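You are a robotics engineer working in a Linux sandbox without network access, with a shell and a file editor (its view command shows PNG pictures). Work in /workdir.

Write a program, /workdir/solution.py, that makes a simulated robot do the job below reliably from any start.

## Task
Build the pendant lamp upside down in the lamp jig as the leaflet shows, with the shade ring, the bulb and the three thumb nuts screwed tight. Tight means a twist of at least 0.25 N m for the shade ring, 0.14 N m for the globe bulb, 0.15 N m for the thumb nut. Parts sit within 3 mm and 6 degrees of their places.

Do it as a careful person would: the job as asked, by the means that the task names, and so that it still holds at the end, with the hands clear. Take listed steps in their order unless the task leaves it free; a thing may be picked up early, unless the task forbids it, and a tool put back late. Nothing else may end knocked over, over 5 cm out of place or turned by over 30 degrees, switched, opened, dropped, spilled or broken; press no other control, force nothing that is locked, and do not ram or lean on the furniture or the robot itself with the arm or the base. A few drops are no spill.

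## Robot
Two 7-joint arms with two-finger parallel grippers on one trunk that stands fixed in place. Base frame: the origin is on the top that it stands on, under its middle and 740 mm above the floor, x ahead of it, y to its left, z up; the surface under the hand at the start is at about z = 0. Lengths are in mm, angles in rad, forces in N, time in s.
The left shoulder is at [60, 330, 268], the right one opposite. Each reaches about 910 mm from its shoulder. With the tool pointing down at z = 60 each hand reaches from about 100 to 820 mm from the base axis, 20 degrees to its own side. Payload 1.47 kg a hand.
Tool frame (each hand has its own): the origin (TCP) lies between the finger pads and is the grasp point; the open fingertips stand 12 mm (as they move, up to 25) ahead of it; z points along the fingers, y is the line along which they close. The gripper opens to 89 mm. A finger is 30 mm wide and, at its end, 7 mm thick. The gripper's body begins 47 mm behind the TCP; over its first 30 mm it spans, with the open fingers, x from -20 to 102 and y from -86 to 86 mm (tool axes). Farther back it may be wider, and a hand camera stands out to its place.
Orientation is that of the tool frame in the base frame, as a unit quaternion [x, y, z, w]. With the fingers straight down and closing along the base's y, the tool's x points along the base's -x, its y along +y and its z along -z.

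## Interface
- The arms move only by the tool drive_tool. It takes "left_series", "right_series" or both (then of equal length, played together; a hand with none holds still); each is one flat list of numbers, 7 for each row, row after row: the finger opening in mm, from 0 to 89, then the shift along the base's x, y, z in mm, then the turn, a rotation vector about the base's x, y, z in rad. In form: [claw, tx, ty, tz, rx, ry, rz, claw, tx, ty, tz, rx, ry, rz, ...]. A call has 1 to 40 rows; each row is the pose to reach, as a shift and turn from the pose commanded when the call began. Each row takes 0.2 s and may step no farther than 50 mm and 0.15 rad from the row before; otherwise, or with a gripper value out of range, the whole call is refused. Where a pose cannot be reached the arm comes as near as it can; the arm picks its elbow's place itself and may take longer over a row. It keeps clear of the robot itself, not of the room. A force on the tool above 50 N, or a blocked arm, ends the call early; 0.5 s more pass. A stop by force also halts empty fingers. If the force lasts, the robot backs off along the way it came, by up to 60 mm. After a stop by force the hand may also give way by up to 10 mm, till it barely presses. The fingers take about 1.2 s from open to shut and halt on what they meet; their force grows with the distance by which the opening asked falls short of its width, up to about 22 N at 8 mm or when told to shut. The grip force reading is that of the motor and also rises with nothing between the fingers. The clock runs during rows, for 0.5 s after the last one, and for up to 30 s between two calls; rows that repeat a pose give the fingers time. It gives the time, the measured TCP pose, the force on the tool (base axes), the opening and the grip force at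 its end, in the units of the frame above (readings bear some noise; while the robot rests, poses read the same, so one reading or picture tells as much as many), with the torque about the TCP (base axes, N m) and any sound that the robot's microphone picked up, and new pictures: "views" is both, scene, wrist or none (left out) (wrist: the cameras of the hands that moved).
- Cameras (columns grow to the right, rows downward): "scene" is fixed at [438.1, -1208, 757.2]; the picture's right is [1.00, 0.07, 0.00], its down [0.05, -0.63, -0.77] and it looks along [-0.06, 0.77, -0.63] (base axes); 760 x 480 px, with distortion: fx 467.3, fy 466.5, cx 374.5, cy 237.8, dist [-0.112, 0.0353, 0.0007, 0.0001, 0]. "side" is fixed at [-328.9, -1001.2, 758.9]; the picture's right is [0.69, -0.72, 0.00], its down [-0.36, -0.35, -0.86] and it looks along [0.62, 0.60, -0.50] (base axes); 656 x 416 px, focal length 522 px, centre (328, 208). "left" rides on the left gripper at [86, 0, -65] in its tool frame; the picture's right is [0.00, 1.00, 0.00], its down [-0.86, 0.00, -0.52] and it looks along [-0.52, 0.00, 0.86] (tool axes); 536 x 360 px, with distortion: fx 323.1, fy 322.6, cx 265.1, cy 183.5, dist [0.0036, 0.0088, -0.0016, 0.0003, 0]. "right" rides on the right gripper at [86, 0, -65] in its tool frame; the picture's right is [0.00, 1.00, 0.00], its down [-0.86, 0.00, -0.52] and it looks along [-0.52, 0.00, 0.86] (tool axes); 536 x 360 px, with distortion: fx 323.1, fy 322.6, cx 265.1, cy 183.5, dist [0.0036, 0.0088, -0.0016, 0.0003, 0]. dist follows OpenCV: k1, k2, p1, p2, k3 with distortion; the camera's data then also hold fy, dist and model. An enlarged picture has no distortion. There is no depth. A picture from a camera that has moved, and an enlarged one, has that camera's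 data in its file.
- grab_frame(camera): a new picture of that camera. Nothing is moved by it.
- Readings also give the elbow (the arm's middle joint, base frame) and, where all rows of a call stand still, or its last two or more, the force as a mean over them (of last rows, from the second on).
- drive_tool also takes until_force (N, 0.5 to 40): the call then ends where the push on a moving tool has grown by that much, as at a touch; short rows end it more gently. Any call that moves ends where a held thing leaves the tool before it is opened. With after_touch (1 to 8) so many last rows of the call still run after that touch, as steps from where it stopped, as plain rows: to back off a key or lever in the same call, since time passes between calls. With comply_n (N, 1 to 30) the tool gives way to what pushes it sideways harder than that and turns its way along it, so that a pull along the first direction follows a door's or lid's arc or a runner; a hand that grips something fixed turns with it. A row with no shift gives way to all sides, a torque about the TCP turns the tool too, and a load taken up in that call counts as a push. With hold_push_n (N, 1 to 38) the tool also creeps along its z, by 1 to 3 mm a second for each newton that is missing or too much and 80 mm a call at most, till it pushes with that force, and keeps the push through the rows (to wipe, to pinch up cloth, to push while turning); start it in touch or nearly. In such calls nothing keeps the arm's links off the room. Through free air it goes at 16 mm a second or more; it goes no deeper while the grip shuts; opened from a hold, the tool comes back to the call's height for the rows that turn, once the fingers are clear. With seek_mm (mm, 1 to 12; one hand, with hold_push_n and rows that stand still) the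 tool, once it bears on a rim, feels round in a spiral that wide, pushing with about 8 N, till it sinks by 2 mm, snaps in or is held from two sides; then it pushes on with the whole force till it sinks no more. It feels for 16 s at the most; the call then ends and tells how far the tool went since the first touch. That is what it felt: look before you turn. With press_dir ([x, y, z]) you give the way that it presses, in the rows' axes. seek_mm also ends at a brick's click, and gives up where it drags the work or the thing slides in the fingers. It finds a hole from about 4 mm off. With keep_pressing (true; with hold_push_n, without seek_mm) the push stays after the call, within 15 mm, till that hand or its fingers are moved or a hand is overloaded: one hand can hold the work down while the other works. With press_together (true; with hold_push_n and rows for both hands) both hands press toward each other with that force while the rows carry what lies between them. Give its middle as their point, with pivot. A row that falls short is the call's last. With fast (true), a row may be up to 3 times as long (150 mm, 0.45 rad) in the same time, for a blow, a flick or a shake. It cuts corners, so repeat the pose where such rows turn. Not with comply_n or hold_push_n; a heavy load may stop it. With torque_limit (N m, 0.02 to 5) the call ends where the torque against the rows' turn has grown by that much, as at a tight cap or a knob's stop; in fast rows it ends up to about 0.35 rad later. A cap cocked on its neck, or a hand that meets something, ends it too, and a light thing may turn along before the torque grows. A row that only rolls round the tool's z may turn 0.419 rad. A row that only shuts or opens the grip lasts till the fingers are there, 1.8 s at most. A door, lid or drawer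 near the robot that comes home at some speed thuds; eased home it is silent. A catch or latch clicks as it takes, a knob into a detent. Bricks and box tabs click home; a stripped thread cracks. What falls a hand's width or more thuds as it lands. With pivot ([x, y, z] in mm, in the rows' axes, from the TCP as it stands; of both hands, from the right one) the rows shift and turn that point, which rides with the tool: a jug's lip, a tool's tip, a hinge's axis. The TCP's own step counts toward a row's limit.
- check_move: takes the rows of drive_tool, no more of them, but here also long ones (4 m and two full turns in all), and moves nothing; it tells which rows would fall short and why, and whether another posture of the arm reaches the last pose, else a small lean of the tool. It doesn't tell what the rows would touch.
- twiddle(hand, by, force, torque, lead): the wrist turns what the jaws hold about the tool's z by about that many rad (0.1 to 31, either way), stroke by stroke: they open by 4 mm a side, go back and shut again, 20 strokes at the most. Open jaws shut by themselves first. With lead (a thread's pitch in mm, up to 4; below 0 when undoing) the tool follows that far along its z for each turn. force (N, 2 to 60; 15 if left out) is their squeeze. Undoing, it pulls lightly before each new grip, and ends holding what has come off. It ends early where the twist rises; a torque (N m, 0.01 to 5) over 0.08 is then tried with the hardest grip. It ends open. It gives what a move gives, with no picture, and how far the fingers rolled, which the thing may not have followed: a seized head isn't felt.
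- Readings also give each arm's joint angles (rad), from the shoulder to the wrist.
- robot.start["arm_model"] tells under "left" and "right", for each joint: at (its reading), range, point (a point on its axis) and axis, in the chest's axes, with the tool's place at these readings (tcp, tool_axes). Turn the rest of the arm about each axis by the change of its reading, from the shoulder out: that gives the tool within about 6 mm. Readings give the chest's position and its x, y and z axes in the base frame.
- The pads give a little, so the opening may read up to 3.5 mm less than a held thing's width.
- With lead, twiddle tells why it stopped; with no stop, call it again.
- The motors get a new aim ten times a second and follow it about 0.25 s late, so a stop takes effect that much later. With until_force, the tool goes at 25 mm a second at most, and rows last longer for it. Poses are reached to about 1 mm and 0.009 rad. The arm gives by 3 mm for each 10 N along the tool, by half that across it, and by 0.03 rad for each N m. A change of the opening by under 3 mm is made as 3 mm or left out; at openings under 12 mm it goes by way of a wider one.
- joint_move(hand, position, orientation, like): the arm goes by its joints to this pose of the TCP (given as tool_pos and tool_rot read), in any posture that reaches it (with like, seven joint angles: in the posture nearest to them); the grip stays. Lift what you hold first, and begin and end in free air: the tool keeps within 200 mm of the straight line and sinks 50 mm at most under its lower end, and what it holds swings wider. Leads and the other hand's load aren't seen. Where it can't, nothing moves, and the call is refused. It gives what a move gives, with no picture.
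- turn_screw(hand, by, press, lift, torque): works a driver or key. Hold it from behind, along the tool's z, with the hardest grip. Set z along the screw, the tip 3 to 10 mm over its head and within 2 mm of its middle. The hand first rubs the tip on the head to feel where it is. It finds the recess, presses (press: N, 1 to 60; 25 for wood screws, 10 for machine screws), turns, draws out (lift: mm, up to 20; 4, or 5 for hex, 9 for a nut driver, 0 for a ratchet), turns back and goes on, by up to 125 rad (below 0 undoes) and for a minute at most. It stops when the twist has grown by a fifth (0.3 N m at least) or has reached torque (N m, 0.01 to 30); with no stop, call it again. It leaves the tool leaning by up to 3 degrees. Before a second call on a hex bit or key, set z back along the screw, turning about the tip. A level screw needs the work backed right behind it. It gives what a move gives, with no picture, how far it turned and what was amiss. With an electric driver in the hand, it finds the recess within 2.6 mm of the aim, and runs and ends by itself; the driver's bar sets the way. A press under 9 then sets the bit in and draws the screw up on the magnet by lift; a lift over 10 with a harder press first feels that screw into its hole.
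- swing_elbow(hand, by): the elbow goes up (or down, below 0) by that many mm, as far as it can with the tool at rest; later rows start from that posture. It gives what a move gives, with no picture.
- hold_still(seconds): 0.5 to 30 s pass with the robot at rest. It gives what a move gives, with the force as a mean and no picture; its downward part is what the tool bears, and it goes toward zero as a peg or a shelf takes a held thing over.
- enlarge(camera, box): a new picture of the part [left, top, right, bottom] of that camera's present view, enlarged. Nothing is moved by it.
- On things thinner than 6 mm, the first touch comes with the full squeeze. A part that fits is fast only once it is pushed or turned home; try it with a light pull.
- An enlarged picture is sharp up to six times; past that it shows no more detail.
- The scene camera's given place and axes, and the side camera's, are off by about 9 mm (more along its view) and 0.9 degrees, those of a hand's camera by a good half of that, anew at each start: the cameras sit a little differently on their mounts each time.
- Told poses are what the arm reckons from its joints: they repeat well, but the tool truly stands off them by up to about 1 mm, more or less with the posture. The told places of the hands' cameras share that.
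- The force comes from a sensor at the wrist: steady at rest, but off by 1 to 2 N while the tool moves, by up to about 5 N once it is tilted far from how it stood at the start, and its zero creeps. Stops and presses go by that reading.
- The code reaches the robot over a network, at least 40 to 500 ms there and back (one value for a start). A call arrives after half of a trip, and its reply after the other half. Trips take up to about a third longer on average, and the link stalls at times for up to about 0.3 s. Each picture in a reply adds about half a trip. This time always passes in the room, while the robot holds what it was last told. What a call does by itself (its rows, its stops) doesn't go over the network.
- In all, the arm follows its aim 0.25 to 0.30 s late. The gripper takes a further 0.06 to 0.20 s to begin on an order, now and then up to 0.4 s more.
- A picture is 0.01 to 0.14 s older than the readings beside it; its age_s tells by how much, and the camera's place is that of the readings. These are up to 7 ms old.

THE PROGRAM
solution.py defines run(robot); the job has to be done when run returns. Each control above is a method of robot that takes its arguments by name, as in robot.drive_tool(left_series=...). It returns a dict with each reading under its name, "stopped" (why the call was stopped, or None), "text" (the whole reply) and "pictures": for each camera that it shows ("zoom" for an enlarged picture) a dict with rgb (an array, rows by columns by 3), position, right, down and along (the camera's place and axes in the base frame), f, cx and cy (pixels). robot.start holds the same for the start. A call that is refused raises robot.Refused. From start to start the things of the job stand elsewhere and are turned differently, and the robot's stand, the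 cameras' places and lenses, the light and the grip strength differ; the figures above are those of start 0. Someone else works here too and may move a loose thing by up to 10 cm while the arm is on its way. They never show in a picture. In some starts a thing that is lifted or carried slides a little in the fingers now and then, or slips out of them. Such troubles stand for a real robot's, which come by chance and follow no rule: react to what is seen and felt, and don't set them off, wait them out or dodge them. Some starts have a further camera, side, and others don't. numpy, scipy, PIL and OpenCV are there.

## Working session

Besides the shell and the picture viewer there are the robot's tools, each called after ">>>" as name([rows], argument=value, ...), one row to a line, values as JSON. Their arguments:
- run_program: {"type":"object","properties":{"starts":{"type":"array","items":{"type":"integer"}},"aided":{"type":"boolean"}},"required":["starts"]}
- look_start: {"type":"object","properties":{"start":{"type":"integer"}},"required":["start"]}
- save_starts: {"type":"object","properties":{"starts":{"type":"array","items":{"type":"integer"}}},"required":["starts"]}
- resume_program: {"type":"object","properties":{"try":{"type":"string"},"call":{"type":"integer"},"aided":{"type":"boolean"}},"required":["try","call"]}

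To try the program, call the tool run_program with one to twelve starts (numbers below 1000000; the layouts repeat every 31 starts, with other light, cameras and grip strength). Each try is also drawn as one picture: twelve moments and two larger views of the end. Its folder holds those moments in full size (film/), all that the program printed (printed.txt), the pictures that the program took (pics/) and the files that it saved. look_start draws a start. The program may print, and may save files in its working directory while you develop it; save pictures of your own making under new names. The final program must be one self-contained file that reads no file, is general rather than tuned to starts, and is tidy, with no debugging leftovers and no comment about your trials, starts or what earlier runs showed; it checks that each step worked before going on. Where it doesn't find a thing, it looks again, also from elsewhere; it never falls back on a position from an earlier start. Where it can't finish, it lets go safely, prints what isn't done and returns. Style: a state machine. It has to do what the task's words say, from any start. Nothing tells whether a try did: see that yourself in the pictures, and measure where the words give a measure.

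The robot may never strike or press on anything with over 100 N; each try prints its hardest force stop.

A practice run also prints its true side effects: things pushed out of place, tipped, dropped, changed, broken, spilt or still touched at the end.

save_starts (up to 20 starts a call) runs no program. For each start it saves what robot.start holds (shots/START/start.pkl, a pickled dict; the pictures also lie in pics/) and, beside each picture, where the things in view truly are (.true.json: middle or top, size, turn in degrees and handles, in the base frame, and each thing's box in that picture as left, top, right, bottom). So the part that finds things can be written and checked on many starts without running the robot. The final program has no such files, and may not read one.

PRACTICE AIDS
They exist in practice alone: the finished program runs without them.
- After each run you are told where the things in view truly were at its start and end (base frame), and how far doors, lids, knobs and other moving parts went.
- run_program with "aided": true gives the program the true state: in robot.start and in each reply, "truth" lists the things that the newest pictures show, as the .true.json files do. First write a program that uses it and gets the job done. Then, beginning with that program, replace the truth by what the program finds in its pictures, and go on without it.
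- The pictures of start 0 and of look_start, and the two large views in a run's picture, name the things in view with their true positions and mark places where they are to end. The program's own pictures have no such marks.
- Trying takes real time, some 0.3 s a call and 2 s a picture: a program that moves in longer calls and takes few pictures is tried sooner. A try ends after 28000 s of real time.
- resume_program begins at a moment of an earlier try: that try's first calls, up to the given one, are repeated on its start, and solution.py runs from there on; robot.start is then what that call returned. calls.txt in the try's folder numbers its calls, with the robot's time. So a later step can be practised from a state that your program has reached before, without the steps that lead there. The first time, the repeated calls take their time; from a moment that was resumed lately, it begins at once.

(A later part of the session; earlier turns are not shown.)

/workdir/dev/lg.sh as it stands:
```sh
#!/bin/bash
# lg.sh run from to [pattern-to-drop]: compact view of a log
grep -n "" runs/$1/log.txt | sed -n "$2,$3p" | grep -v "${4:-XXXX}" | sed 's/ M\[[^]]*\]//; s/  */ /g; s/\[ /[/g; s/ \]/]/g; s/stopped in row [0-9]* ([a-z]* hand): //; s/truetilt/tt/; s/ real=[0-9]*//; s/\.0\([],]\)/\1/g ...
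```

```bash
cd /workdir; W=200 dev/lg.sh 034_start1 24 72; W=200 dev/lg.sh 034_start1 128 165;  W=220 dev/lg.sh 034_start1 528 592
```

```text
24:PLAN t=48.3 
25:APPROACH t=48.3 right socket spot=None
26: #38 76.5 joint l p[459.5,349.2,370.2] F[0.4,0.1,-0.3] g88.8 
27: #39 78.1 drive r p[276.2,-666.8,369.9] F[0.1,0,0] g56.0 
28: #40 81.0 joint r p[534.8,-232,138.4] F[-0.4,-0.1,0.3] g56.0 
29: sight@41 150 [(0.5, 375), (0.53, 77), (0.53, 76)] moved [-0.7 0.9 1.8] socket [501. -180.7 0.3] tilt 0.0 ERR [-1. 2.3 0.3] yawerr -5 tt 0 
30:GRIP t=81.0 
31: #42 84.8 drive r p[530.1,-227,132.6] F[-0.3,-0.2,0.2] g56.0 
32: #43 87.8 driveF r p[512.4,-199.5,96.8] F[-0.2,-0.1,0.3] g56.0 
33: #44 89.7 driveF r p[505.3,-187.4,80.8] F[-0.4,-0.1,0.3] g56.0 
34: #45 91.3 drive r p[505.3,-187.6,80.9] F[-0.6,-0.2,0.5] g38.0 
35: #46 93.1 drive r p[504.6,-187.7,120.2] F[-0.4,0.1,-1.3] g37.6 
36:ALIGN t=93.1 
37: fit0@47 (0.08, 260) 0.19 moved [-0. 0. -0.] socket [500.1 -180.7 39.6] tilt 0.1 ERR [-1.8 2.2 36.6] yawerr -8 tt 1 FAILED
38:>> ALIGN: the socket does not show in the grip
39:RECOVER t=93.1 
40: #48 94.4 drive r p[505.2,-187.3,140.4] F[-0.4,-0.3,-1.4] g37.6 
41:SET_ASIDE t=94.4 
42: #49 95.8 drive r p[505.4,-187.5,200.6] F[-0.5,0.1,-1.3] g37.6 
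43: #50 97.8 joint r p[318.4,-84.5,135.8] F[0,-0.6,-1.2] g36.8 
44: #51 99.9 joint r p[208.5,-69.4,147.9] F[0.2,-0.4,-1.2] g36.8 
45: #52 102.0 joint r p[181.3,-37.9,188.3] F[0.3,0.1,-1.3] g36.8 
46: #53 103.2 drive r p[180.2,-38.6,83.5] F[0.2,-0.1,-1.1] g36.8 
47: #54 104.0 drive r p[180.5,-38.7,80.9] F[0.2,0.2,-1.2] g36.8 
48: #55 107.0 driveF r p[180.6,-38.2,63.4] F[0.4,0,-1.4] g36.8 
49: #56 110.1 driveF r p[180.8,-38.6,45.7] F[0.5,-0.1,-1.3] g36.8 
50: #57 113.1 driveF r p[180.8,-38.6,27.7] F[0.4,-0.1,-1.1] g36.8 
51: #58 114.4 driveF r p[180.9,-38.6,27.3] F[0.1,-0.3,0.9] g36.8 TOUCH
52: #59 115.8 drive r p[180.9,-38.6,27.2] F[0.3,-0.1,0.4] g50.4 
53: #60 117.2 drive r p[182.9,25.3,74.8] F[0.4,0,0.2] g50.4 
54: sight@61 100 [(0.15, 375), (0.17, 283), (0.22, 188)] moved [0. 0. 0.] socket [178.5 -119.3 27.4] tilt 95.0 ERR [-2. 36.5 -1.] tt 95 FAILED
55:>> Looking for the socket.
56:SEARCH t=117.2 
57: #62 121.8 drive r p[182.7,25,74.5] F[0.3,-0.1,0.1] g88.8 
58: #63 123.7 joint r p[232.3,-27.4,169.6] F[0.3,-0.2,0.2] g88.8 
59: #64 125.5 joint r p[260,-68.5,330.4] F[0.1,0,0.1] g88.8 
60: #65 126.4 joint r p[260,-68.4,330] F[0,0.2,-0.1] g88.8 
61: #67 129.1 joint r p[260,-68.2,330.4] F[-0.1,-0.1,0.1] g88.8 
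62: #69 131.8 joint r p[260.1,-68.7,330] F[-0.1,-0.2,-0.1] g88.8 
63: #71 134.5 joint r p[259.8,-68.2,330.5] F[-0.1,-0.1,0] g88.8 
64: sight@72 40 [(0.54, 1122)] moved [-0.2 -1. -0.] collar [500.8 -27. -0.5] tilt 0.0 ERR [-1.2 0. -0.5] tt 0 
65: sight@72 40 [(0.55, 953)] moved [-1. -0.9 -0.1] washer [381.3 31.7 13.4] tilt 0.0 ERR [-0.7 -0.3 -1.8] tt 0 
66: sight@72 40 [(0.55, 1112)] moved [0.2 -0.5 0.] ring [245.9 -192.1 0.5] tilt 0.0 ERR [-1.1 -0.1 0.5] tt 0 
67: sight@72 40 [(0.56, 457)] moved [-0.9 -0.7 0.6] nut [301.5 -74.1 -0.] tilt 0.0 ERR [-0.5 0.9 -0.] tt 0 
68: sight@72 40 [(0.57, 285)] moved [-0.5 -0.5 0.6] nut [149.1 46. 0.2] tilt 0.0 ERR [-0.9 -0. 0.2] tt 0 
69: sight@72 40 [(0.56, 405)] moved [-0.4 -0.7 -0.8] nut [230. -322.7 -0.6] tilt 0.0 ERR [-1. 0.3 -0.6] tt 0 
70: have [('leaflet', 717, -151), ('shade', 512, 291), ('guard', 409, -649), ('block', 484, -309), ('jig', 405, -129), ('bulb', 469, -466), ('sleeve', 327, -409), ('collar', 501, -27), ('ring', 246, -
71:PLAN t=134.5 
72:APPROACH t=134.5 right socket spot=None
128:ALIGN t=208.8 
129: #112 211.1 joint r p[408.5,-333,157.3] F[0,-0.2,-0.8] g52.8 
130: #113 212.4 joint r p[403.2,-128.9,205] F[0.1,-0.3,-0.7] g52.8 
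131: fit9@114 (0.48, 327) 0.48 moved [-0.4 -0.1 -0.3] sleeve [402.4 -129. 171.7] tilt 1.0 ERR [-1.3 0. -1.3] tt 0 
132: seat3@114 [(0.52, 307)] moved [0.5 0.6 0.1] socket [404.8 -128.6 15.6] tilt 0.0 ERR [-0.2 0.4 0.6] yawerr 1 tt 0 yaw -91.4
133: #115 214.6 drive r p[406.6,-129.4,173.9] F[-0.2,-0.1,-0.8] g52.8 
134: fit10@116 (0.48, 327) 0.48 moved [0. 0. 0.] sleeve [406.2 -129.4 140.7] tilt 0.3 ERR [-1.7 -0.4 -1.3] tt 1 
135: seat4@116 [(0.52, 424)] moved [0.6 0.5 0.3] socket [405. -128.7 15.8] tilt 0.0 ERR [-0. 0.3 0.8] yawerr 1 tt 0 yaw -91.4
136:INSERT t=214.6 
137: #117 215.8 drive r p[404.5,-128.1,154.4] F[-0.2,-0.4,-1.4] g52.8 
138: #118 218.8 driveF r p[404.8,-128.6,148.1] F[-1.3,-0.9,2.2] g52.8 
139: fit11@119 (0.44, 327) 0.44 moved [-0.1 -0. -0.] sleeve [404.4 -128.7 114.9] tilt 0.3 ERR [-1.5 0.3 -1.1] tt 1 
140: lower 98.0 [0. 0. 0.] 0 height 99.1 ok
141: #120 222.2 driveF r p[405.3,-129,129] F[-0.7,0.1,-0.9] g52.8 
142: #121 223.6 driveF r p[404.8,-128.6,126.4] F[-0.1,-0.5,0.3] g52.8 TOUCH
143: #122 224.9 driveF r p[404.6,-128.6,126.3] F[-0.4,0,0.2] g52.8 TOUCH
144: fit12@123 (0.43, 311) 0.43 moved [0.2 0.1 -0.] sleeve [404. -128.5 93.1] tilt 2.0 ERR [-1.5 0.6 -0.9] tt 0 
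145: lower 33 [0. 0. 0.] 0 height 77.7 SHORT
146: #124 226.8 drive r p[404.6,-128.6,155] F[0.1,-0.1,-0.9] g52.8 
147: #125 227.6 drive r p[406.3,-128.1,155.5] F[0,0,-0.9] g52.8 
148: #126 230.9 driveF r p[405.8,-128.3,149] F[-0.1,-0.1,0.5] g52.4 TOUCH
149: #127 232.1 driveF r p[405.9,-128.3,148.9] F[-0.4,-0.3,2.5] g52.4 
150: fit13@128 (0.43, 327) 0.43 moved [-0.2 -0. 0.1] sleeve [406. -128.4 115.8] tilt 1.2 ERR [-1.8 -0.2 -1.3] tt 1 
151: lower 98.0 [1.2 0.3 0.] 0 height 100.2 SHORT
152: #129 233.5 drive r p[405.5,-128.7,153.5] F[0,-0.1,-0.9] g52.4 
153: #130 234.3 drive r p[403.3,-128.6,155.3] F[0,-0.2,-0.8] g52.4 
154: #131 237.4 driveF r p[403.3,-129.4,146.9] F[0.1,-0.2,-0.8] g52.4 
155: fit14@132 (0.45, 328) 0.45 moved [0. -0. -0.] sleeve [403.7 -129. 113.8] tilt 0.4 ERR [-1.2 -0. -1.2] tt 1 
156: lower 98.0 [-1.2 -0.3 0.] 0 height 98.0 ok
157: #133 241.0 driveF r p[403.3,-129.1,128.2] F[-0.1,0,-0.8] g52.4 
158: #134 242.5 driveF r p[403.8,-128.9,126.6] F[-0.2,0.2,0.1] g52.4 TOUCH
159: #135 243.7 driveF r p[403.9,-128.8,126.6] F[0,0,0.4] g52.4 TOUCH
160: fit15@136 (0.43, 306) 0.43 moved [0.3 0. 0.1] sleeve [404.3 -128.2 93.6] tilt 1.5 ERR [-1.3 -0.3 -1.4] tt 0 
161: lower 33 [-1.2 -0.3 0.] 0 height 78.1 SHORT
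162: #137 245.7 drive r p[403.6,-129.5,154.6] F[-0.1,-0.1,-0.9] g52.4 
163: #138 246.5 drive r p[403.7,-127.9,155.6] F[-0.2,-0.3,-0.8] g52.4 
164: #139 249.5 driveF r p[403.5,-128.5,148.1] F[-1,-1,1.5] g52.4 
165: fit16@140 (0.44, 329) 0.44 moved [-0.4 -0. -0.2] sleeve [404.3 -128. 114.9] tilt 0.1 ERR [-1.7 0. -1.1] tt 1 
528:PLAN t=743.1 
529:APPROACH t=743.1 right bulb spot=[584.5 -488.6 12.1]
530: #396 745.7 joint l p[459.4,350.7,370.3] F[0.7,0.2,0.1] g69.2 
531: #397 748.1 drive r p[276,-666.7,371] F[0.3,-0.2,0] g63.6 
532: #398 750.4 joint r p[482.2,-462.4,114.3] F[0.2,-0.2,0] g63.6 
533: sight@399 150 [(0.58, 163)] moved [1.3 -0.3 1.5] bulb [426.6 -475.5 12.8] tilt 78.0 ERR [0.7 1.4 1.6] tt 79 
534:GRIP t=750.4 
535: #400 751.3 drive r p[483.2,-462.7,106.6] F[0.3,0,0] g63.6 
536: #401 754.3 driveF r p[484.2,-462.7,59.4] F[0.2,-0.2,0.2] g63.6 
537: #402 756.2 driveF r p[484,-462.8,36.8] F[0.1,-0.2,-0.1] g63.6 
538: #403 758.3 drive r p[484,-462.8,37.1] F[0.2,0,0.1] g46.0 
539: #404 760.1 drive r p[483.9,-462.7,76.5] F[0.2,-0.1,-0.4] g46.0 
540:SET_ASIDE t=760.1 
541: #405 762.2 joint r p[495.3,-471.7,75.6] F[0.2,-0.1,-0.5] g46.0 
542: #406 764.2 joint r p[508.6,-480.3,79.2] F[0.1,0,-0.2] g46.0 
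543: #407 766.2 joint r p[525.5,-488.8,90.5] F[0.2,-0.1,-0.4] g46.0 
544: #408 767.0 drive r p[524.9,-488.3,87.1] F[0.2,0,-0.3] g46.0 
545: #409 770.3 driveF r p[525.7,-488.2,68.6] F[0.2,-0.1,-0.3] g46.0 
546: #410 773.5 driveF r p[525,-488.2,50.8] F[0.2,-0.2,-0.1] g46.0 
547: #411 776.5 driveF r p[525.6,-489,36.9] F[0.3,-0.3,0.4] g46.0 TOUCH
548: #412 777.7 driveF r p[525.8,-489,36.9] F[0,-0.2,0.4] g46.0 TOUCH
549: #413 779.1 drive r p[525.8,-489,36.8] F[0.1,-0.1,-0.1] g57.6 
550: #414 780.7 drive r p[524.1,-489.3,116.7] F[0.3,-0.1,0] g57.6 
551: sight@415 100 [(0.6, 165)] moved [0.5 0.2 1.5] bulb [584.9 -487.9 13.1] tilt 78.4 ERR [-1.2 1.6 1.5] tt 79 
552:PLAN t=780.7 
553:APPROACH t=780.7 right bulb spot=None
554: #416 782.5 drive r p[524.2,-489.3,116.6] F[0.4,-0.1,-0.1] g63.6 
555: #417 783.6 drive r p[523.8,-489.4,176.7] F[0.8,0,0] g63.6 
556: #418 785.9 joint r p[493.2,-610.3,117.8] F[0.5,0.2,0] g63.6 
557: #419 788.2 joint r p[449.7,-489.6,164.2] F[0.8,1,0.3] g63.6 
558: #420 789.4 drive r p[449.1,-489.5,73.9] F[0.5,0.9,0.6] g63.6 
559: sight@421 150 [(0.6, 162)] moved [0.2 -0.7 -0.5] bulb [585. -488.9 12.3] tilt 78.0 ERR [-1. 0.9 1.] tt 79 
560:GRIP t=789.4 
561: #422 790.4 drive r p[458.1,-489,68.6] F[0.4,1,0.5] g63.6 
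562: #423 793.6 driveF r p[498.2,-489.1,43.2] F[0.4,1,0.4] g63.6 
563: #424 795.4 driveF r p[517.3,-489.1,30.9] F[0.4,0.9,0.5] g63.6 
564: #425 797.0 drive r p[517.4,-489,30.9] F[0.5,0.9,0.4] g46.0 
565: #426 798.8 drive r p[517.2,-489.4,70.6] F[0.5,0.8,0] g46.0 
566:ALIGN t=798.8 
567: #427 801.0 drive r p[516.2,-489.2,265.3] F[0.4,0.9,0.3] g46.0 
568: REFUSED joint_move right [621.1 -465.3 291.9] refused: it found no way there; nothing moved
569: #428 802.0 drive r p[516.3,-489,280.4] F[0.6,0.8,0.3] g46.0 
570: REFUSED joint_move right [625.6 -451.8 318.9] refused: it found no way there; nothing moved
571: REFUSED joint_move right [619.8 -434.7 310.1] refused: it found no way there; nothing moved
572: REFUSED joint_move right [628.2 -465.1 318.5] refused: it found no way there; nothing moved
573: REFUSED joint_move right [625.9 -452.1 315.7] refused: it found no way there; nothing moved
574: REFUSED joint_move right [620. -435.9 307.] refused: it found no way there; nothing moved
575: REFUSED joint_move right [600.6 -400.4 302.9] refused: it found no way there; nothing moved
576: REFUSED joint_move right [628. -479.1 323.8] refused: it found no way there; nothing moved
577:>> ALIGN: the right hand finds no way
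578:RECOVER t=802.0 
579: #429 804.0 drive r p[516.8,-489.6,301] F[0.6,1,0] g46.0 
580:SET_ASIDE t=804.0 
581: #430 805.7 joint r p[546.7,-494.6,248.3] F[0.5,1.1,0.4] g46.0 
582: #431 807.3 joint r p[516.6,-487.7,84] F[0.7,1.1,0.3] g46.0 
583: #432 808.2 drive r p[517,-489.2,82] F[0.7,1,0.4] g46.0 
584: #433 811.2 driveF r p[516.6,-489.8,64.7] F[0.6,1.1,0.2] g46.0 
585: #434 814.2 driveF r p[516.7,-489.2,47.1] F[0.6,0.9,0.3] g46.0 
586: #435 817.2 driveF r p[517.1,-488.5,30.7] F[0.5,1.5,3.3] g46.0 
587: #436 818.6 drive r p[516.4,-488.8,29.4] F[0.5,1.1,0.7] g57.6 
588: #437 820.2 drive r p[449.2,-487.1,71.6] F[0.8,0.9,0.5] g57.6 
589: sight@438 100 [(0.59, 163)] moved [0.8 -0.4 0.9] bulb [585.2 -489.3 12.4] tilt 78.1 ERR [-0.9 1. 1.] tt 79 
590:PLAN t=820.2 
591:APPROACH t=820.2 right bulb spot=None
592: #439 821.9 drive r p[448.8,-487.5,71.5] F[0.6,1.1,0.6] g63.6 
```

```bash
cd /workdir; for d in runs/034_*; do echo -n "$(basename $d): "; grep "^   lower" $d/log.txt | awk '{k=$2; if($NF=="SHORT") s[k]=s[k]" "$(NF-1)} END{for(k in s) printf "[%s:%s] ", k, s[k]}' | cut -c1-250; echo; done; echo; grep -h REFUSED runs/034_*/log.txt runs/033_*/log.txt | sort | uniq -c | sort -rn | cut -c1-140 | awk '{print $1,$3,$4,$5,$6,$7,$8,$9,$10,$11,$12,$13,$14}' | head -5; for d in runs/034_*; do echo -n "$(basename $d): "; grep -c REFUSED $d/log.txt; done; W=200 dev/lg.sh 034_start1 222 254
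```

```text
034_start1: [98.0: 100.2 100.6] [33: 77.7 78.1 98.7 78.4 78.2 99.3 78.1 98.8] 

034_start11: [10.0: 13.1 12.8] 

034_start12: 
034_start14: [33: 78.6 77.6] [65: 77.8 78.0] [92: 99.0 99.6] 

034_start16: [10.0: 12.7 12.7] [41.0: 45.3] [12: 41.3 41.7 41.9] [65: 99.0 100.1] 

034_start23: [98.0: 102.7 102.7 101.1 102.6 102.8 100.8] [65: 77.6 78.2] 

034_start24: 
034_start25: [65: 82.4 83.0 83.2 83.4 83.3 83.0] [98.0: 105.8 103.8 103.5 103.9 103.8 103.6 103.7 103.5 103.7 103.3 103.9 103.5 103.4 103.9 103.6 103.7 103.7 103.2 103.7 103.9 103.3 103.5 103.1 103.7 104.8 104.9 105.0 105.1 104.6 105.0 104.5 104.8 104.6 104.6 104

034_start3: [98.0: 100.7 101.9] 

034_start30: [65: 78.3] 

034_start6: [90.0: 92.6 92.4 95.7] [10.0: 13.6 14.4] [33: 79.6 79.6 79.6 79.6 79.6 79.4 79.7] 

034_start7: [92: 99.0] 


2 joint_move left [ 225.7 -161.7 211.8] refused: it found no way there;
1 joint_move right [ 653.1 -465.8 362.4] refused: it found no way there;
1 joint_move right [ 651.2 -466.9 354.6] refused: it found no way there;
1 joint_move right [ 649.5 -450.7 360.6] refused: it found no way there;
1 joint_move right [ 648.7 -445.9 350.9] refused: it found no way there;
034_start1: 41
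034_start11: 2
034_start12: 3
034_start14: 0
034_start16: 0
034_start23: 2
034_start24: 0
034_start25: 1
034_start3: 0
034_start30: 4
034_start6: 0
034_start7: 0
222:INSERT t=301.4 
223: #182 302.6 drive r p[403.5,-129.7,154.4] F[-0.2,0.1,-0.8] g52.4 
224: #183 305.6 driveF r p[403.6,-129.2,147.7] F[-1.6,-0.7,1.8] g52.4 
225: fit28@184 (0.43, 330) 0.43 moved [-0. -0. 0.2] sleeve [405.1 -128.7 115.] tilt 0.2 ERR [-1.9 0.3 -1.] tt 1 
226: lower 98.0 [0. 0. 0.] 0 height 99.3 ok
227: #185 307.2 driveF r p[403.3,-129.2,147.1] F[-0.3,-0.1,-0.6] g52.4 TOUCH
228: fit29@186 (0.42, 331) 0.42 moved [0.1 0.1 0.1] sleeve [405. -128.6 114.4] tilt 0.3 ERR [-1.1 0.4 -0.6] tt 1 
229: lower 33 [0. 0. 0.] 0 height 98.8 SHORT
230: #187 308.5 drive r p[404.3,-129,154.8] F[0,0,-0.9] g52.4 
231: #188 309.3 drive r p[406.3,-129.1,154.6] F[-0.1,-0.3,-0.8] g52.4 
232: #189 312.6 driveF r p[405.7,-128.5,148.8] F[0,-0.3,0.6] g52.4 TOUCH
233: #190 314.1 driveF r p[405.8,-128.4,148.9] F[-0.3,-0.2,0.5] g52.4 TOUCH
234: fit30@191 (0.42, 330) 0.42 moved [0. 0.1 -0.] sleeve [407.5 -127.6 116.2] tilt 0.4 ERR [-1.6 0.3 -0.8] tt 1 
235: lower 98.0 [2. 0.5 0.] 0 height 100.6 SHORT
236: #192 315.2 drive r p[405.5,-129.1,154.4] F[0,-0.1,-1] g52.4 
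237: #193 316.0 drive r p[402.6,-129.7,154.1] F[-0.4,0,-0.7] g52.4 
238: #194 319.0 driveF r p[401.8,-129.4,146.6] F[-0.2,-0.4,-0.8] g52.4 
239: fit31@195 (0.45, 330) 0.45 moved [-0.1 -0.1 -0.1] sleeve [403.1 -128.8 113.8] tilt 0.3 ERR [-1.8 0.2 -1.2] tt 1 
240: lower 98.0 [-2. -0.5 0.] 0 height 98.1 ok
241: #196 322.4 driveF r p[402.1,-129.5,128.7] F[-0.2,-0.4,-0.8] g52.4 
242: #197 325.4 driveF r p[402.3,-129.7,110.8] F[-0.1,-0.3,-0.6] g52.4 
243: #198 328.4 driveF r p[402.2,-129.5,92.4] F[-0.1,-0.3,-0.7] g52.4 
244: #199 330.6 driveF r p[402.5,-129.3,82.9] F[0,-0.1,1.4] g52.4 
245: fit32@200 (0.4, 200) 0.4 moved [1.2 0.2 0.9] sleeve [405.3 -128.5 51.] tilt 0.3 ERR [0.2 0.5 0.] tt 1 
246: lower 33 [-2. -0.5 0.] 0 height 35.4 ok
247: #201 332.3 drive r p[401.6,-129.5,82.1] F[-0.1,-0.1,0.1] g63.6 
248: #202 333.7 drive r p[390.4,-133,161.4] F[0,-0.2,0.2] g63.6 
249: height sleeve 35.4
250:CHECK t=333.7 
251: #203 334.8 joint r p[405.2,-128.2,172.6] F[-0.2,-0.3,-0.3] g63.6 
252: seat7@204 [(0.54, 179)] moved [0.6 0.5 0.4] socket [405. -128.7 15.9] tilt 0.0 ERR [-0. 0.3 0.9] yawerr -0 tt 0 yaw -91.4
253: fit33@204 (0.48, 251) 0.48 moved [-0.5 0.2 -0.4] sleeve [404.5 -128.6 50.9] tilt 0.3 ERR [-0.5 0.3 -0.1] tt 0 
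254: height sleeve 36.0grep: runs/033_*/log.txt: No such file or directory
```

```bash
cd /workdir; cat dev/src/40_chain.py
```

```text
# ---------------------------------------------------------------------------
# Kinematics and the bulk of an arm
# ---------------------------------------------------------------------------

WIDE = 88.8
LINK_BALLS = 10


def tip_reach(opening):
    """How far the fingertips stand ahead of the TCP; the fingers ride on 55 mm links."""
    return 11.0 + np.sqrt(55.0 ** 2 - (35.5 - (WIDE - opening) / 2) ** 2) - 42.0


def finger_solids(opening):
    half, tip = opening / 2, tip_reach(opening)
    return [Slab((-15.5, side * half, tip - back), (15.5, side * (half + thick), tip - front))
            for side in (1, -1) for thick, front, back in ((7.3, 0, 16), (13, 16, 40), (30, 40, 75))]


@cache
def hand_balls(opening):
    """Balls (x, y, z, radius) in the tool frame that fill the fingers, the body and the camera."""
    half, tip = opening / 2, tip_reach(opening)
    balls = [(x, side * (half + out), tip - back, radius) for side in (1, -1)
             for out, back, radius, span in ((3.6, 3.6, 3.7, 12.5), (3.6, 10, 3.7, 12.5), (6, 20, 6.5, 9.5),
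                                             (6, 32, 7, 9), (11, 46, 10, 8), (26, 61, 13, 6))
             for x in np.linspace(-span, span, 5 if radius < 5 else 3)]
    balls += [(x, side * (half + out), tip - 0.5, 0) for x, side, out in product((-15, 15), (1, -1), (0, 6.5))]
    balls += [(0, y, -68, 21) for y in (-30, 0, 30)] + [(0, y, -95, 30) for y in (-28, 28)]
    balls += [(0, 0, -125, 43), (0, 0, -165, 46), (55, 0, -100, 10), (72, 0, -88, 10), (-43, 0, -92, 19)]
    balls += [(x, y, z, 13) for y in (-9, 9) for x, z in ((86, -67), (93, -80))]
    return np.array(balls, float)


class Chain:
    """Kinematics of one arm; every method takes a batch of joint vectors."""

    def __init__(self, model, chest):
        self.limits = np.array(model['range'])
        self.zero = np.array(model['at'])
        self.axes = unit(np.array(model['axis']) @ chest.R.T)
        self.points = chest(model['point'])
        self.tcp = chest(model['tcp'])
        self.tool = turn(turn_vector(chest.R @ np.array(model['tool_axes']).T))
        self.crosses = [np.cross(axis, np.eye(3)).T for axis in self.axes]
        self.shoulder = self.points[1]

    def forward(self, q):
        """Tool places, tool axes, joint places and joint axes."""
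        q = np.atleast_2d(q) - self.zero
        R, shift = np.tile(np.eye(3), (len(q), 1, 1)), np.zeros((len(q), 3))
        points, axes = [], []
        for i, cross in enumerate(self.crosses):
            points.append(R @ self.points[i] + shift)
            axes.append(R @ self.axes[i])
            angle = q[:, i, None, None]
            R = R @ (np.eye(3) + np.sin(angle) * cross + (1 - np.cos(angle)) * (cross @ cross))
            shift = points[-1] - R @ self.points[i]
        return R @ self.tcp + shift, R @ self.tool, np.stack(points, 1), np.stack(axes, 1)

    def solve(self, q, p, R, free, roll=True, rounds=30):
        """Least joint motion toward the poses; gives the joints and which of them arrived."""
        q = np.array(q, float)
        for _ in range(rounds):
            place, frame, points, axes = self.forward(q)
            if roll:
                spin, spins = turn_vector(R @ frame.transpose(0, 2, 1)), axes
            else:
                along = frame[:, :, 2]
                spin = np.cross(along, R[..., 2])
                spins = axes - along[:, None] * (axes * along[:, None]).sum(-1, keepdims=True)
            error = np.hstack([p - place, 300 * spin])
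            miss = np.linalg.norm(error, axis=1)
            if miss.max() < 0.05:
                break
            J = np.concatenate([np.cross(axes, place[:, None] - points), 300 * spins], 2)[:, free]
            normal = J @ J.transpose(0, 2, 1) + 40 * np.eye(len(free))
            step = np.linalg.solve(normal, J @ error[..., None])[..., 0]
            q[:, free] += step / np.maximum(1, np.abs(step).max(1, keepdims=True) / 0.5)
        return q, (miss < 0.5) & ((frame[:, :, 2] * R[..., 2]).sum(-1) > 0)

    def postures(self, p, R):
        """Postures over a range of elbow swings that point the tool as asked, its roll aside."""
        sense = self.axes[0, 2]
        bearing = np.arctan2(p[1] - self.shoulder[1], p[0] - self.shoulder[0])
        bends = (0.0,) if R[2, 2] < -0.95 else (0.0, 1.3, -1.3)
        seeds = [(sense * bearing - 0.8 * swivel, -0.2, swivel, 2.0, bend, 1.3, 0.0)
                 for swivel in np.linspace(-1.25, 1.25, 11) for bend in bends]
        q, arrived = self.solve(seeds, p, R, [0, 1, 3, 4, 5], roll=False)
        q[:, [0, 4]] = wrap(q[:, [0, 4]])
        q = q[arrived & (self.slack(q)[:, :6].min(1) > 0.06) & (q[:, 1] > -1.0)]
        return q[np.unique(np.round(q, 1), axis=0, return_index=True)[1]]

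    def rolled(self, q, R):
        """The same postures with the last joint set so that the tool has the axes R."""
        _, frame, _, axes = self.forward(q)
        q = q.copy()
        sine = (np.cross(frame[:, :, 0], R[:, 0]) * axes[:, 6]).sum(1)
        q[:, 6] = wrap(q[:, 6] + np.arctan2(sine, frame[:, :, 0] @ R[:, 0]))
        return q

    def slack(self, q):
        return np.minimum(q - self.limits[:, 0], self.limits[:, 1] - q)

    def link_balls(self, q):
        """Centres (posture, ball, 3) and radii of balls that fill the links."""
        place, frame, points, axes = self.forward(q)
        shoulder, elbow, wrist = points[:, 1], points[:, 3], points[:, 4]
        forearm = axes[:, 4] * np.sign(((wrist - elbow) * axes[:, 4]).sum(1, keepdims=True))
        centres = [shoulder + (points[:, 2] - shoulder) * t for t in (0.35, 0.7)] + [elbow]
        centres += [wrist - forearm * back for back in (320, 240, 160, 80, 0)]
        centres += [place - frame[:, :, 2] * back for back in (247, 200)]
        return np.stack(centres, 1), np.array([75, 70, 85, 70, 55, 55, 60, 70, 62, 50], float)
```

```bash
cd /workdir; ls runs/034_start1 | head; grep -n "^42[5-9] \|^43[0-2] " runs/034_start1/calls.txt | cut -c1-400 | head -12; grep -B2 -A2 REFUSED runs/034_start{11,12,23,30}/log.txt | sed 's/ M\[[^]]*\]//; s/runs.034_//; s/.log.txt//' | cut -c1-130; cat dev/t7.py | head -60
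```

```text
calls.txt
film
film.png
log.txt
pics
printed.txt
rec.pkl
solution.py
425:425 797.0 s drive_tool
426:426 798.8 s drive_tool
427:427 801.0 s drive_tool
428:428 802.0 s drive_tool
429:429 804.0 s drive_tool
430:430 805.7 s joint_move
431:431 807.3 s joint_move
432:432 808.2 s drive_tool
start11-  #350 711.3 joint r p[275.7,-666.6,370.2] F[0.4,-0.3,0.2] g33.6 
start11-  #351 712.9 drive l p[459.4,349.7,370.0] F[0.4,-0.1,-0.3] g39.2 
start11:  REFUSED joint_move left [ 279.8 -311.2  227.7] refused: it found no way there; nothing moved
start11-PLAN t=712.9 real=2890 
start11-APPROACH t=712.9 real=2890 left nut spot=None
--
start11-ALIGN t=1197.8 real=5729 
start11-  #477 1199.9 drive l p[160.1,-161.8,277.7] F[0.8,0.2,-0.8] g22.0 
start11:  REFUSED joint_move left [ 344.9 -184.3  296.9] refused: it found no way there; nothing moved
start11-  #478 1202.3 joint l p[333.3,-187.4,290.7] F[0.1,0.4,-0.5] g22.0 
start11-  #479 1203.5 joint l p[515.4,-133.2,272.3] F[0.1,0.4,-0.7] g22.0 
--
start12-  #160 282.5 drive l p[283.6,-253.0,269.9] F[-0.3,-0.1,-0.6] g46.0 
start12-  #161 284.7 joint l p[273.8,-278.3,269.7] F[-0.3,0.1,-0.1] g46.0 
start12:  REFUSED joint_move left [ 269.8 -298.   269.6] refused: it found no way there; nothing moved
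start12-  #162 286.1 drive l p[273.6,-278.0,284.2] F[-0.4,0.1,-0.5] g46.0 
start12:  REFUSED joint_move left [ 269.8 -298.   284.6] refused: it found no way there; nothing moved
start12-  #163 287.4 drive l p[273.1,-277.9,314.9] F[-0.5,0.1,-0.4] g46.0 
start12-  #164 289.1 joint l p[269.9,-319.3,238.8] F[-0.7,-0.2,-0.2] g46.0 
--
start12-  #229 401.9 joint r p[277.3,-667.2,368.7] F[-0.2,0.3,0.0] g65.5 
start12-  #230 404.4 drive l p[459.7,349.9,370.4] F[-0.4,-0.3,0.1] g73.6 
start12:  REFUSED joint_move left [ 180.1 -148.4  192.8] refused: it found no way there; nothing moved
start12-PLAN t=404.4 real=1636 
start12-APPROACH t=404.4 real=1636 left ring spot=None
--
start23-  #382 793.7 joint r p[276.0,-666.0,370.4] F[0.1,0.5,0.1] g34.3 
start23-  #383 795.1 drive l p[459.1,350.3,369.2] F[0.2,0.5,0.1] g40.2 
start23:  REFUSED joint_move left [ 190.8 -195.6  242.6] refused: it found no way there; nothing moved
start23-PLAN t=795.1 real=3275 
start23-APPROACH t=795.1 real=3275 left nut spot=[200.  -50.4   0. ]
--
start23-ALIGN t=1066.2 real=4937 
start23-  #464 1068.0 drive l p[170.7,-123.8,216.9] F[0.3,0.2,-1.0] g21.8 
start23:  REFUSED joint_move left [ 248.9 -176.9  256.6] refused: it found no way there; nothing moved
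start23-  #465 1069.2 drive l p[171.1,-123.8,233.0] F[0.0,0.1,-0.9] g21.8 
start23-  #466 1071.2 joint l p[245.1,-177.4,269.4] F[0.2,0.5,-0.8] g21.8 
--
start30-SET_ASIDE t=528.3 real=2103 
start30-  #275 530.6 drive l p[245.0,-171.0,232.0] F[0.2,0.0,-0.3] g55.9 
start30:  REFUSED joint_move left [ 230.7 -159.5  232.1] refused: it found no way there; nothing moved
start30:  REFUSED joint_move left [ 225.7 -161.7  211.8] refused: it found no way there; nothing moved
start30:  REFUSED joint_move left [ 225.5 -161.8  212.4] refused: it found no way there; nothing moved
start30:  REFUSED joint_move left [ 225.7 -161.7  211.8] refused: it found no way there; nothing moved
start30-  #276 534.8 joint l p[171.5,-85.3,81.6] F[0.4,-0.2,0.1] g55.9 
start30-  #277 535.8 drive l p[171.5,-85.7,59.8] F[0.5,-0.1,-0.1] g55.9 
exec(open('/workdir/dev/dl.py').read()); exec(open('/workdir/dev/fake.py').read())
LY={9:(56,(555,-184),10),13:(46,(566,-278),-1),10:(95,(527,-205),-24),15:(95,(556,-132),83),19:(95,(365,-210),150),25:(95,(421,-235),-102),30:(95,(381,-358),193)}
def world(s):
    T=true_things(s); L=s%31; J={4:(405,270),26:(405,320),16:(305,-130)}.get(L,(405,-130))
    for t in T:
        if t.kind=='socket' and L in LY: d,c,y=LY[L]; t.pose=upright((*c,0),np.radians(y))*resting('socket',d)*upright((0,0,0),np.pi/2)
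        if t.kind=='bulb' and L in(9,13): t.pose=t.pose.turned(turn(Z*np.radians(72)),t.middle)
        if t.kind in('shade','guard'): t.pose.p[2]=0
    return T+[Thing('jig',upright((*J,0),np.pi/2))]
if __name__=='__main__' and sys.argv[0].endswith('t7.py'):
  for s in [int(a) for a in sys.argv[1:]]:
    link=Link(Fake(s)); bench=Bench(); L,R=Arm(link,'left',bench),Arm(link,'right',bench); L.other,R.other=R,L
    for t in world(s): bench.add(t)
    pl=Planner(bench,[L,R]); out=[]; t0=time.time(); worst=0
    while pl.loose:
        t1=time.time(); e=pl.next_errand(); worst=max(worst,time.time()-t1)
        if e is None: out.append('STUCK '+pl.loose[0].kind); break
        t=e.thing; tag=f'{e.arm.side[0].upper()}:{t.kind[:4]}'+(f'/{np.degrees(angle_between(e.approach.goal.axis,-Z)):.0f}' if e.approach.goal.axis[2]>-.99 else '')+(f'({e.approach.cost:.0f})' if e.approach.cost>2 else '')
        if e.spot: out.append(tag+f'>{e.spot.p[0]:.0f},{e.spot.p[1]:.0f}'); t.pose=e.spot; pl.moves[t]+=1
        else:
            g=e.approach.goal.inverse()*t.pose; m=next(pl.mountings(e.arm,t,g)); out.append(tag+(f'[{m.cost:.0f}]' if m.cost>2 else '')); t.pose=(m.goal*g).shifted(Z*(PARTS[t.kind].seat-PARTS[t.kind].stop-3)); pl.mounted.append(t)
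        e.arm.parked=False; e.arm.other.parked=True
    print(s,f'{time.time()-t0:.0f}s/{worst:.0f}',' '.join(out),flush=True)
```

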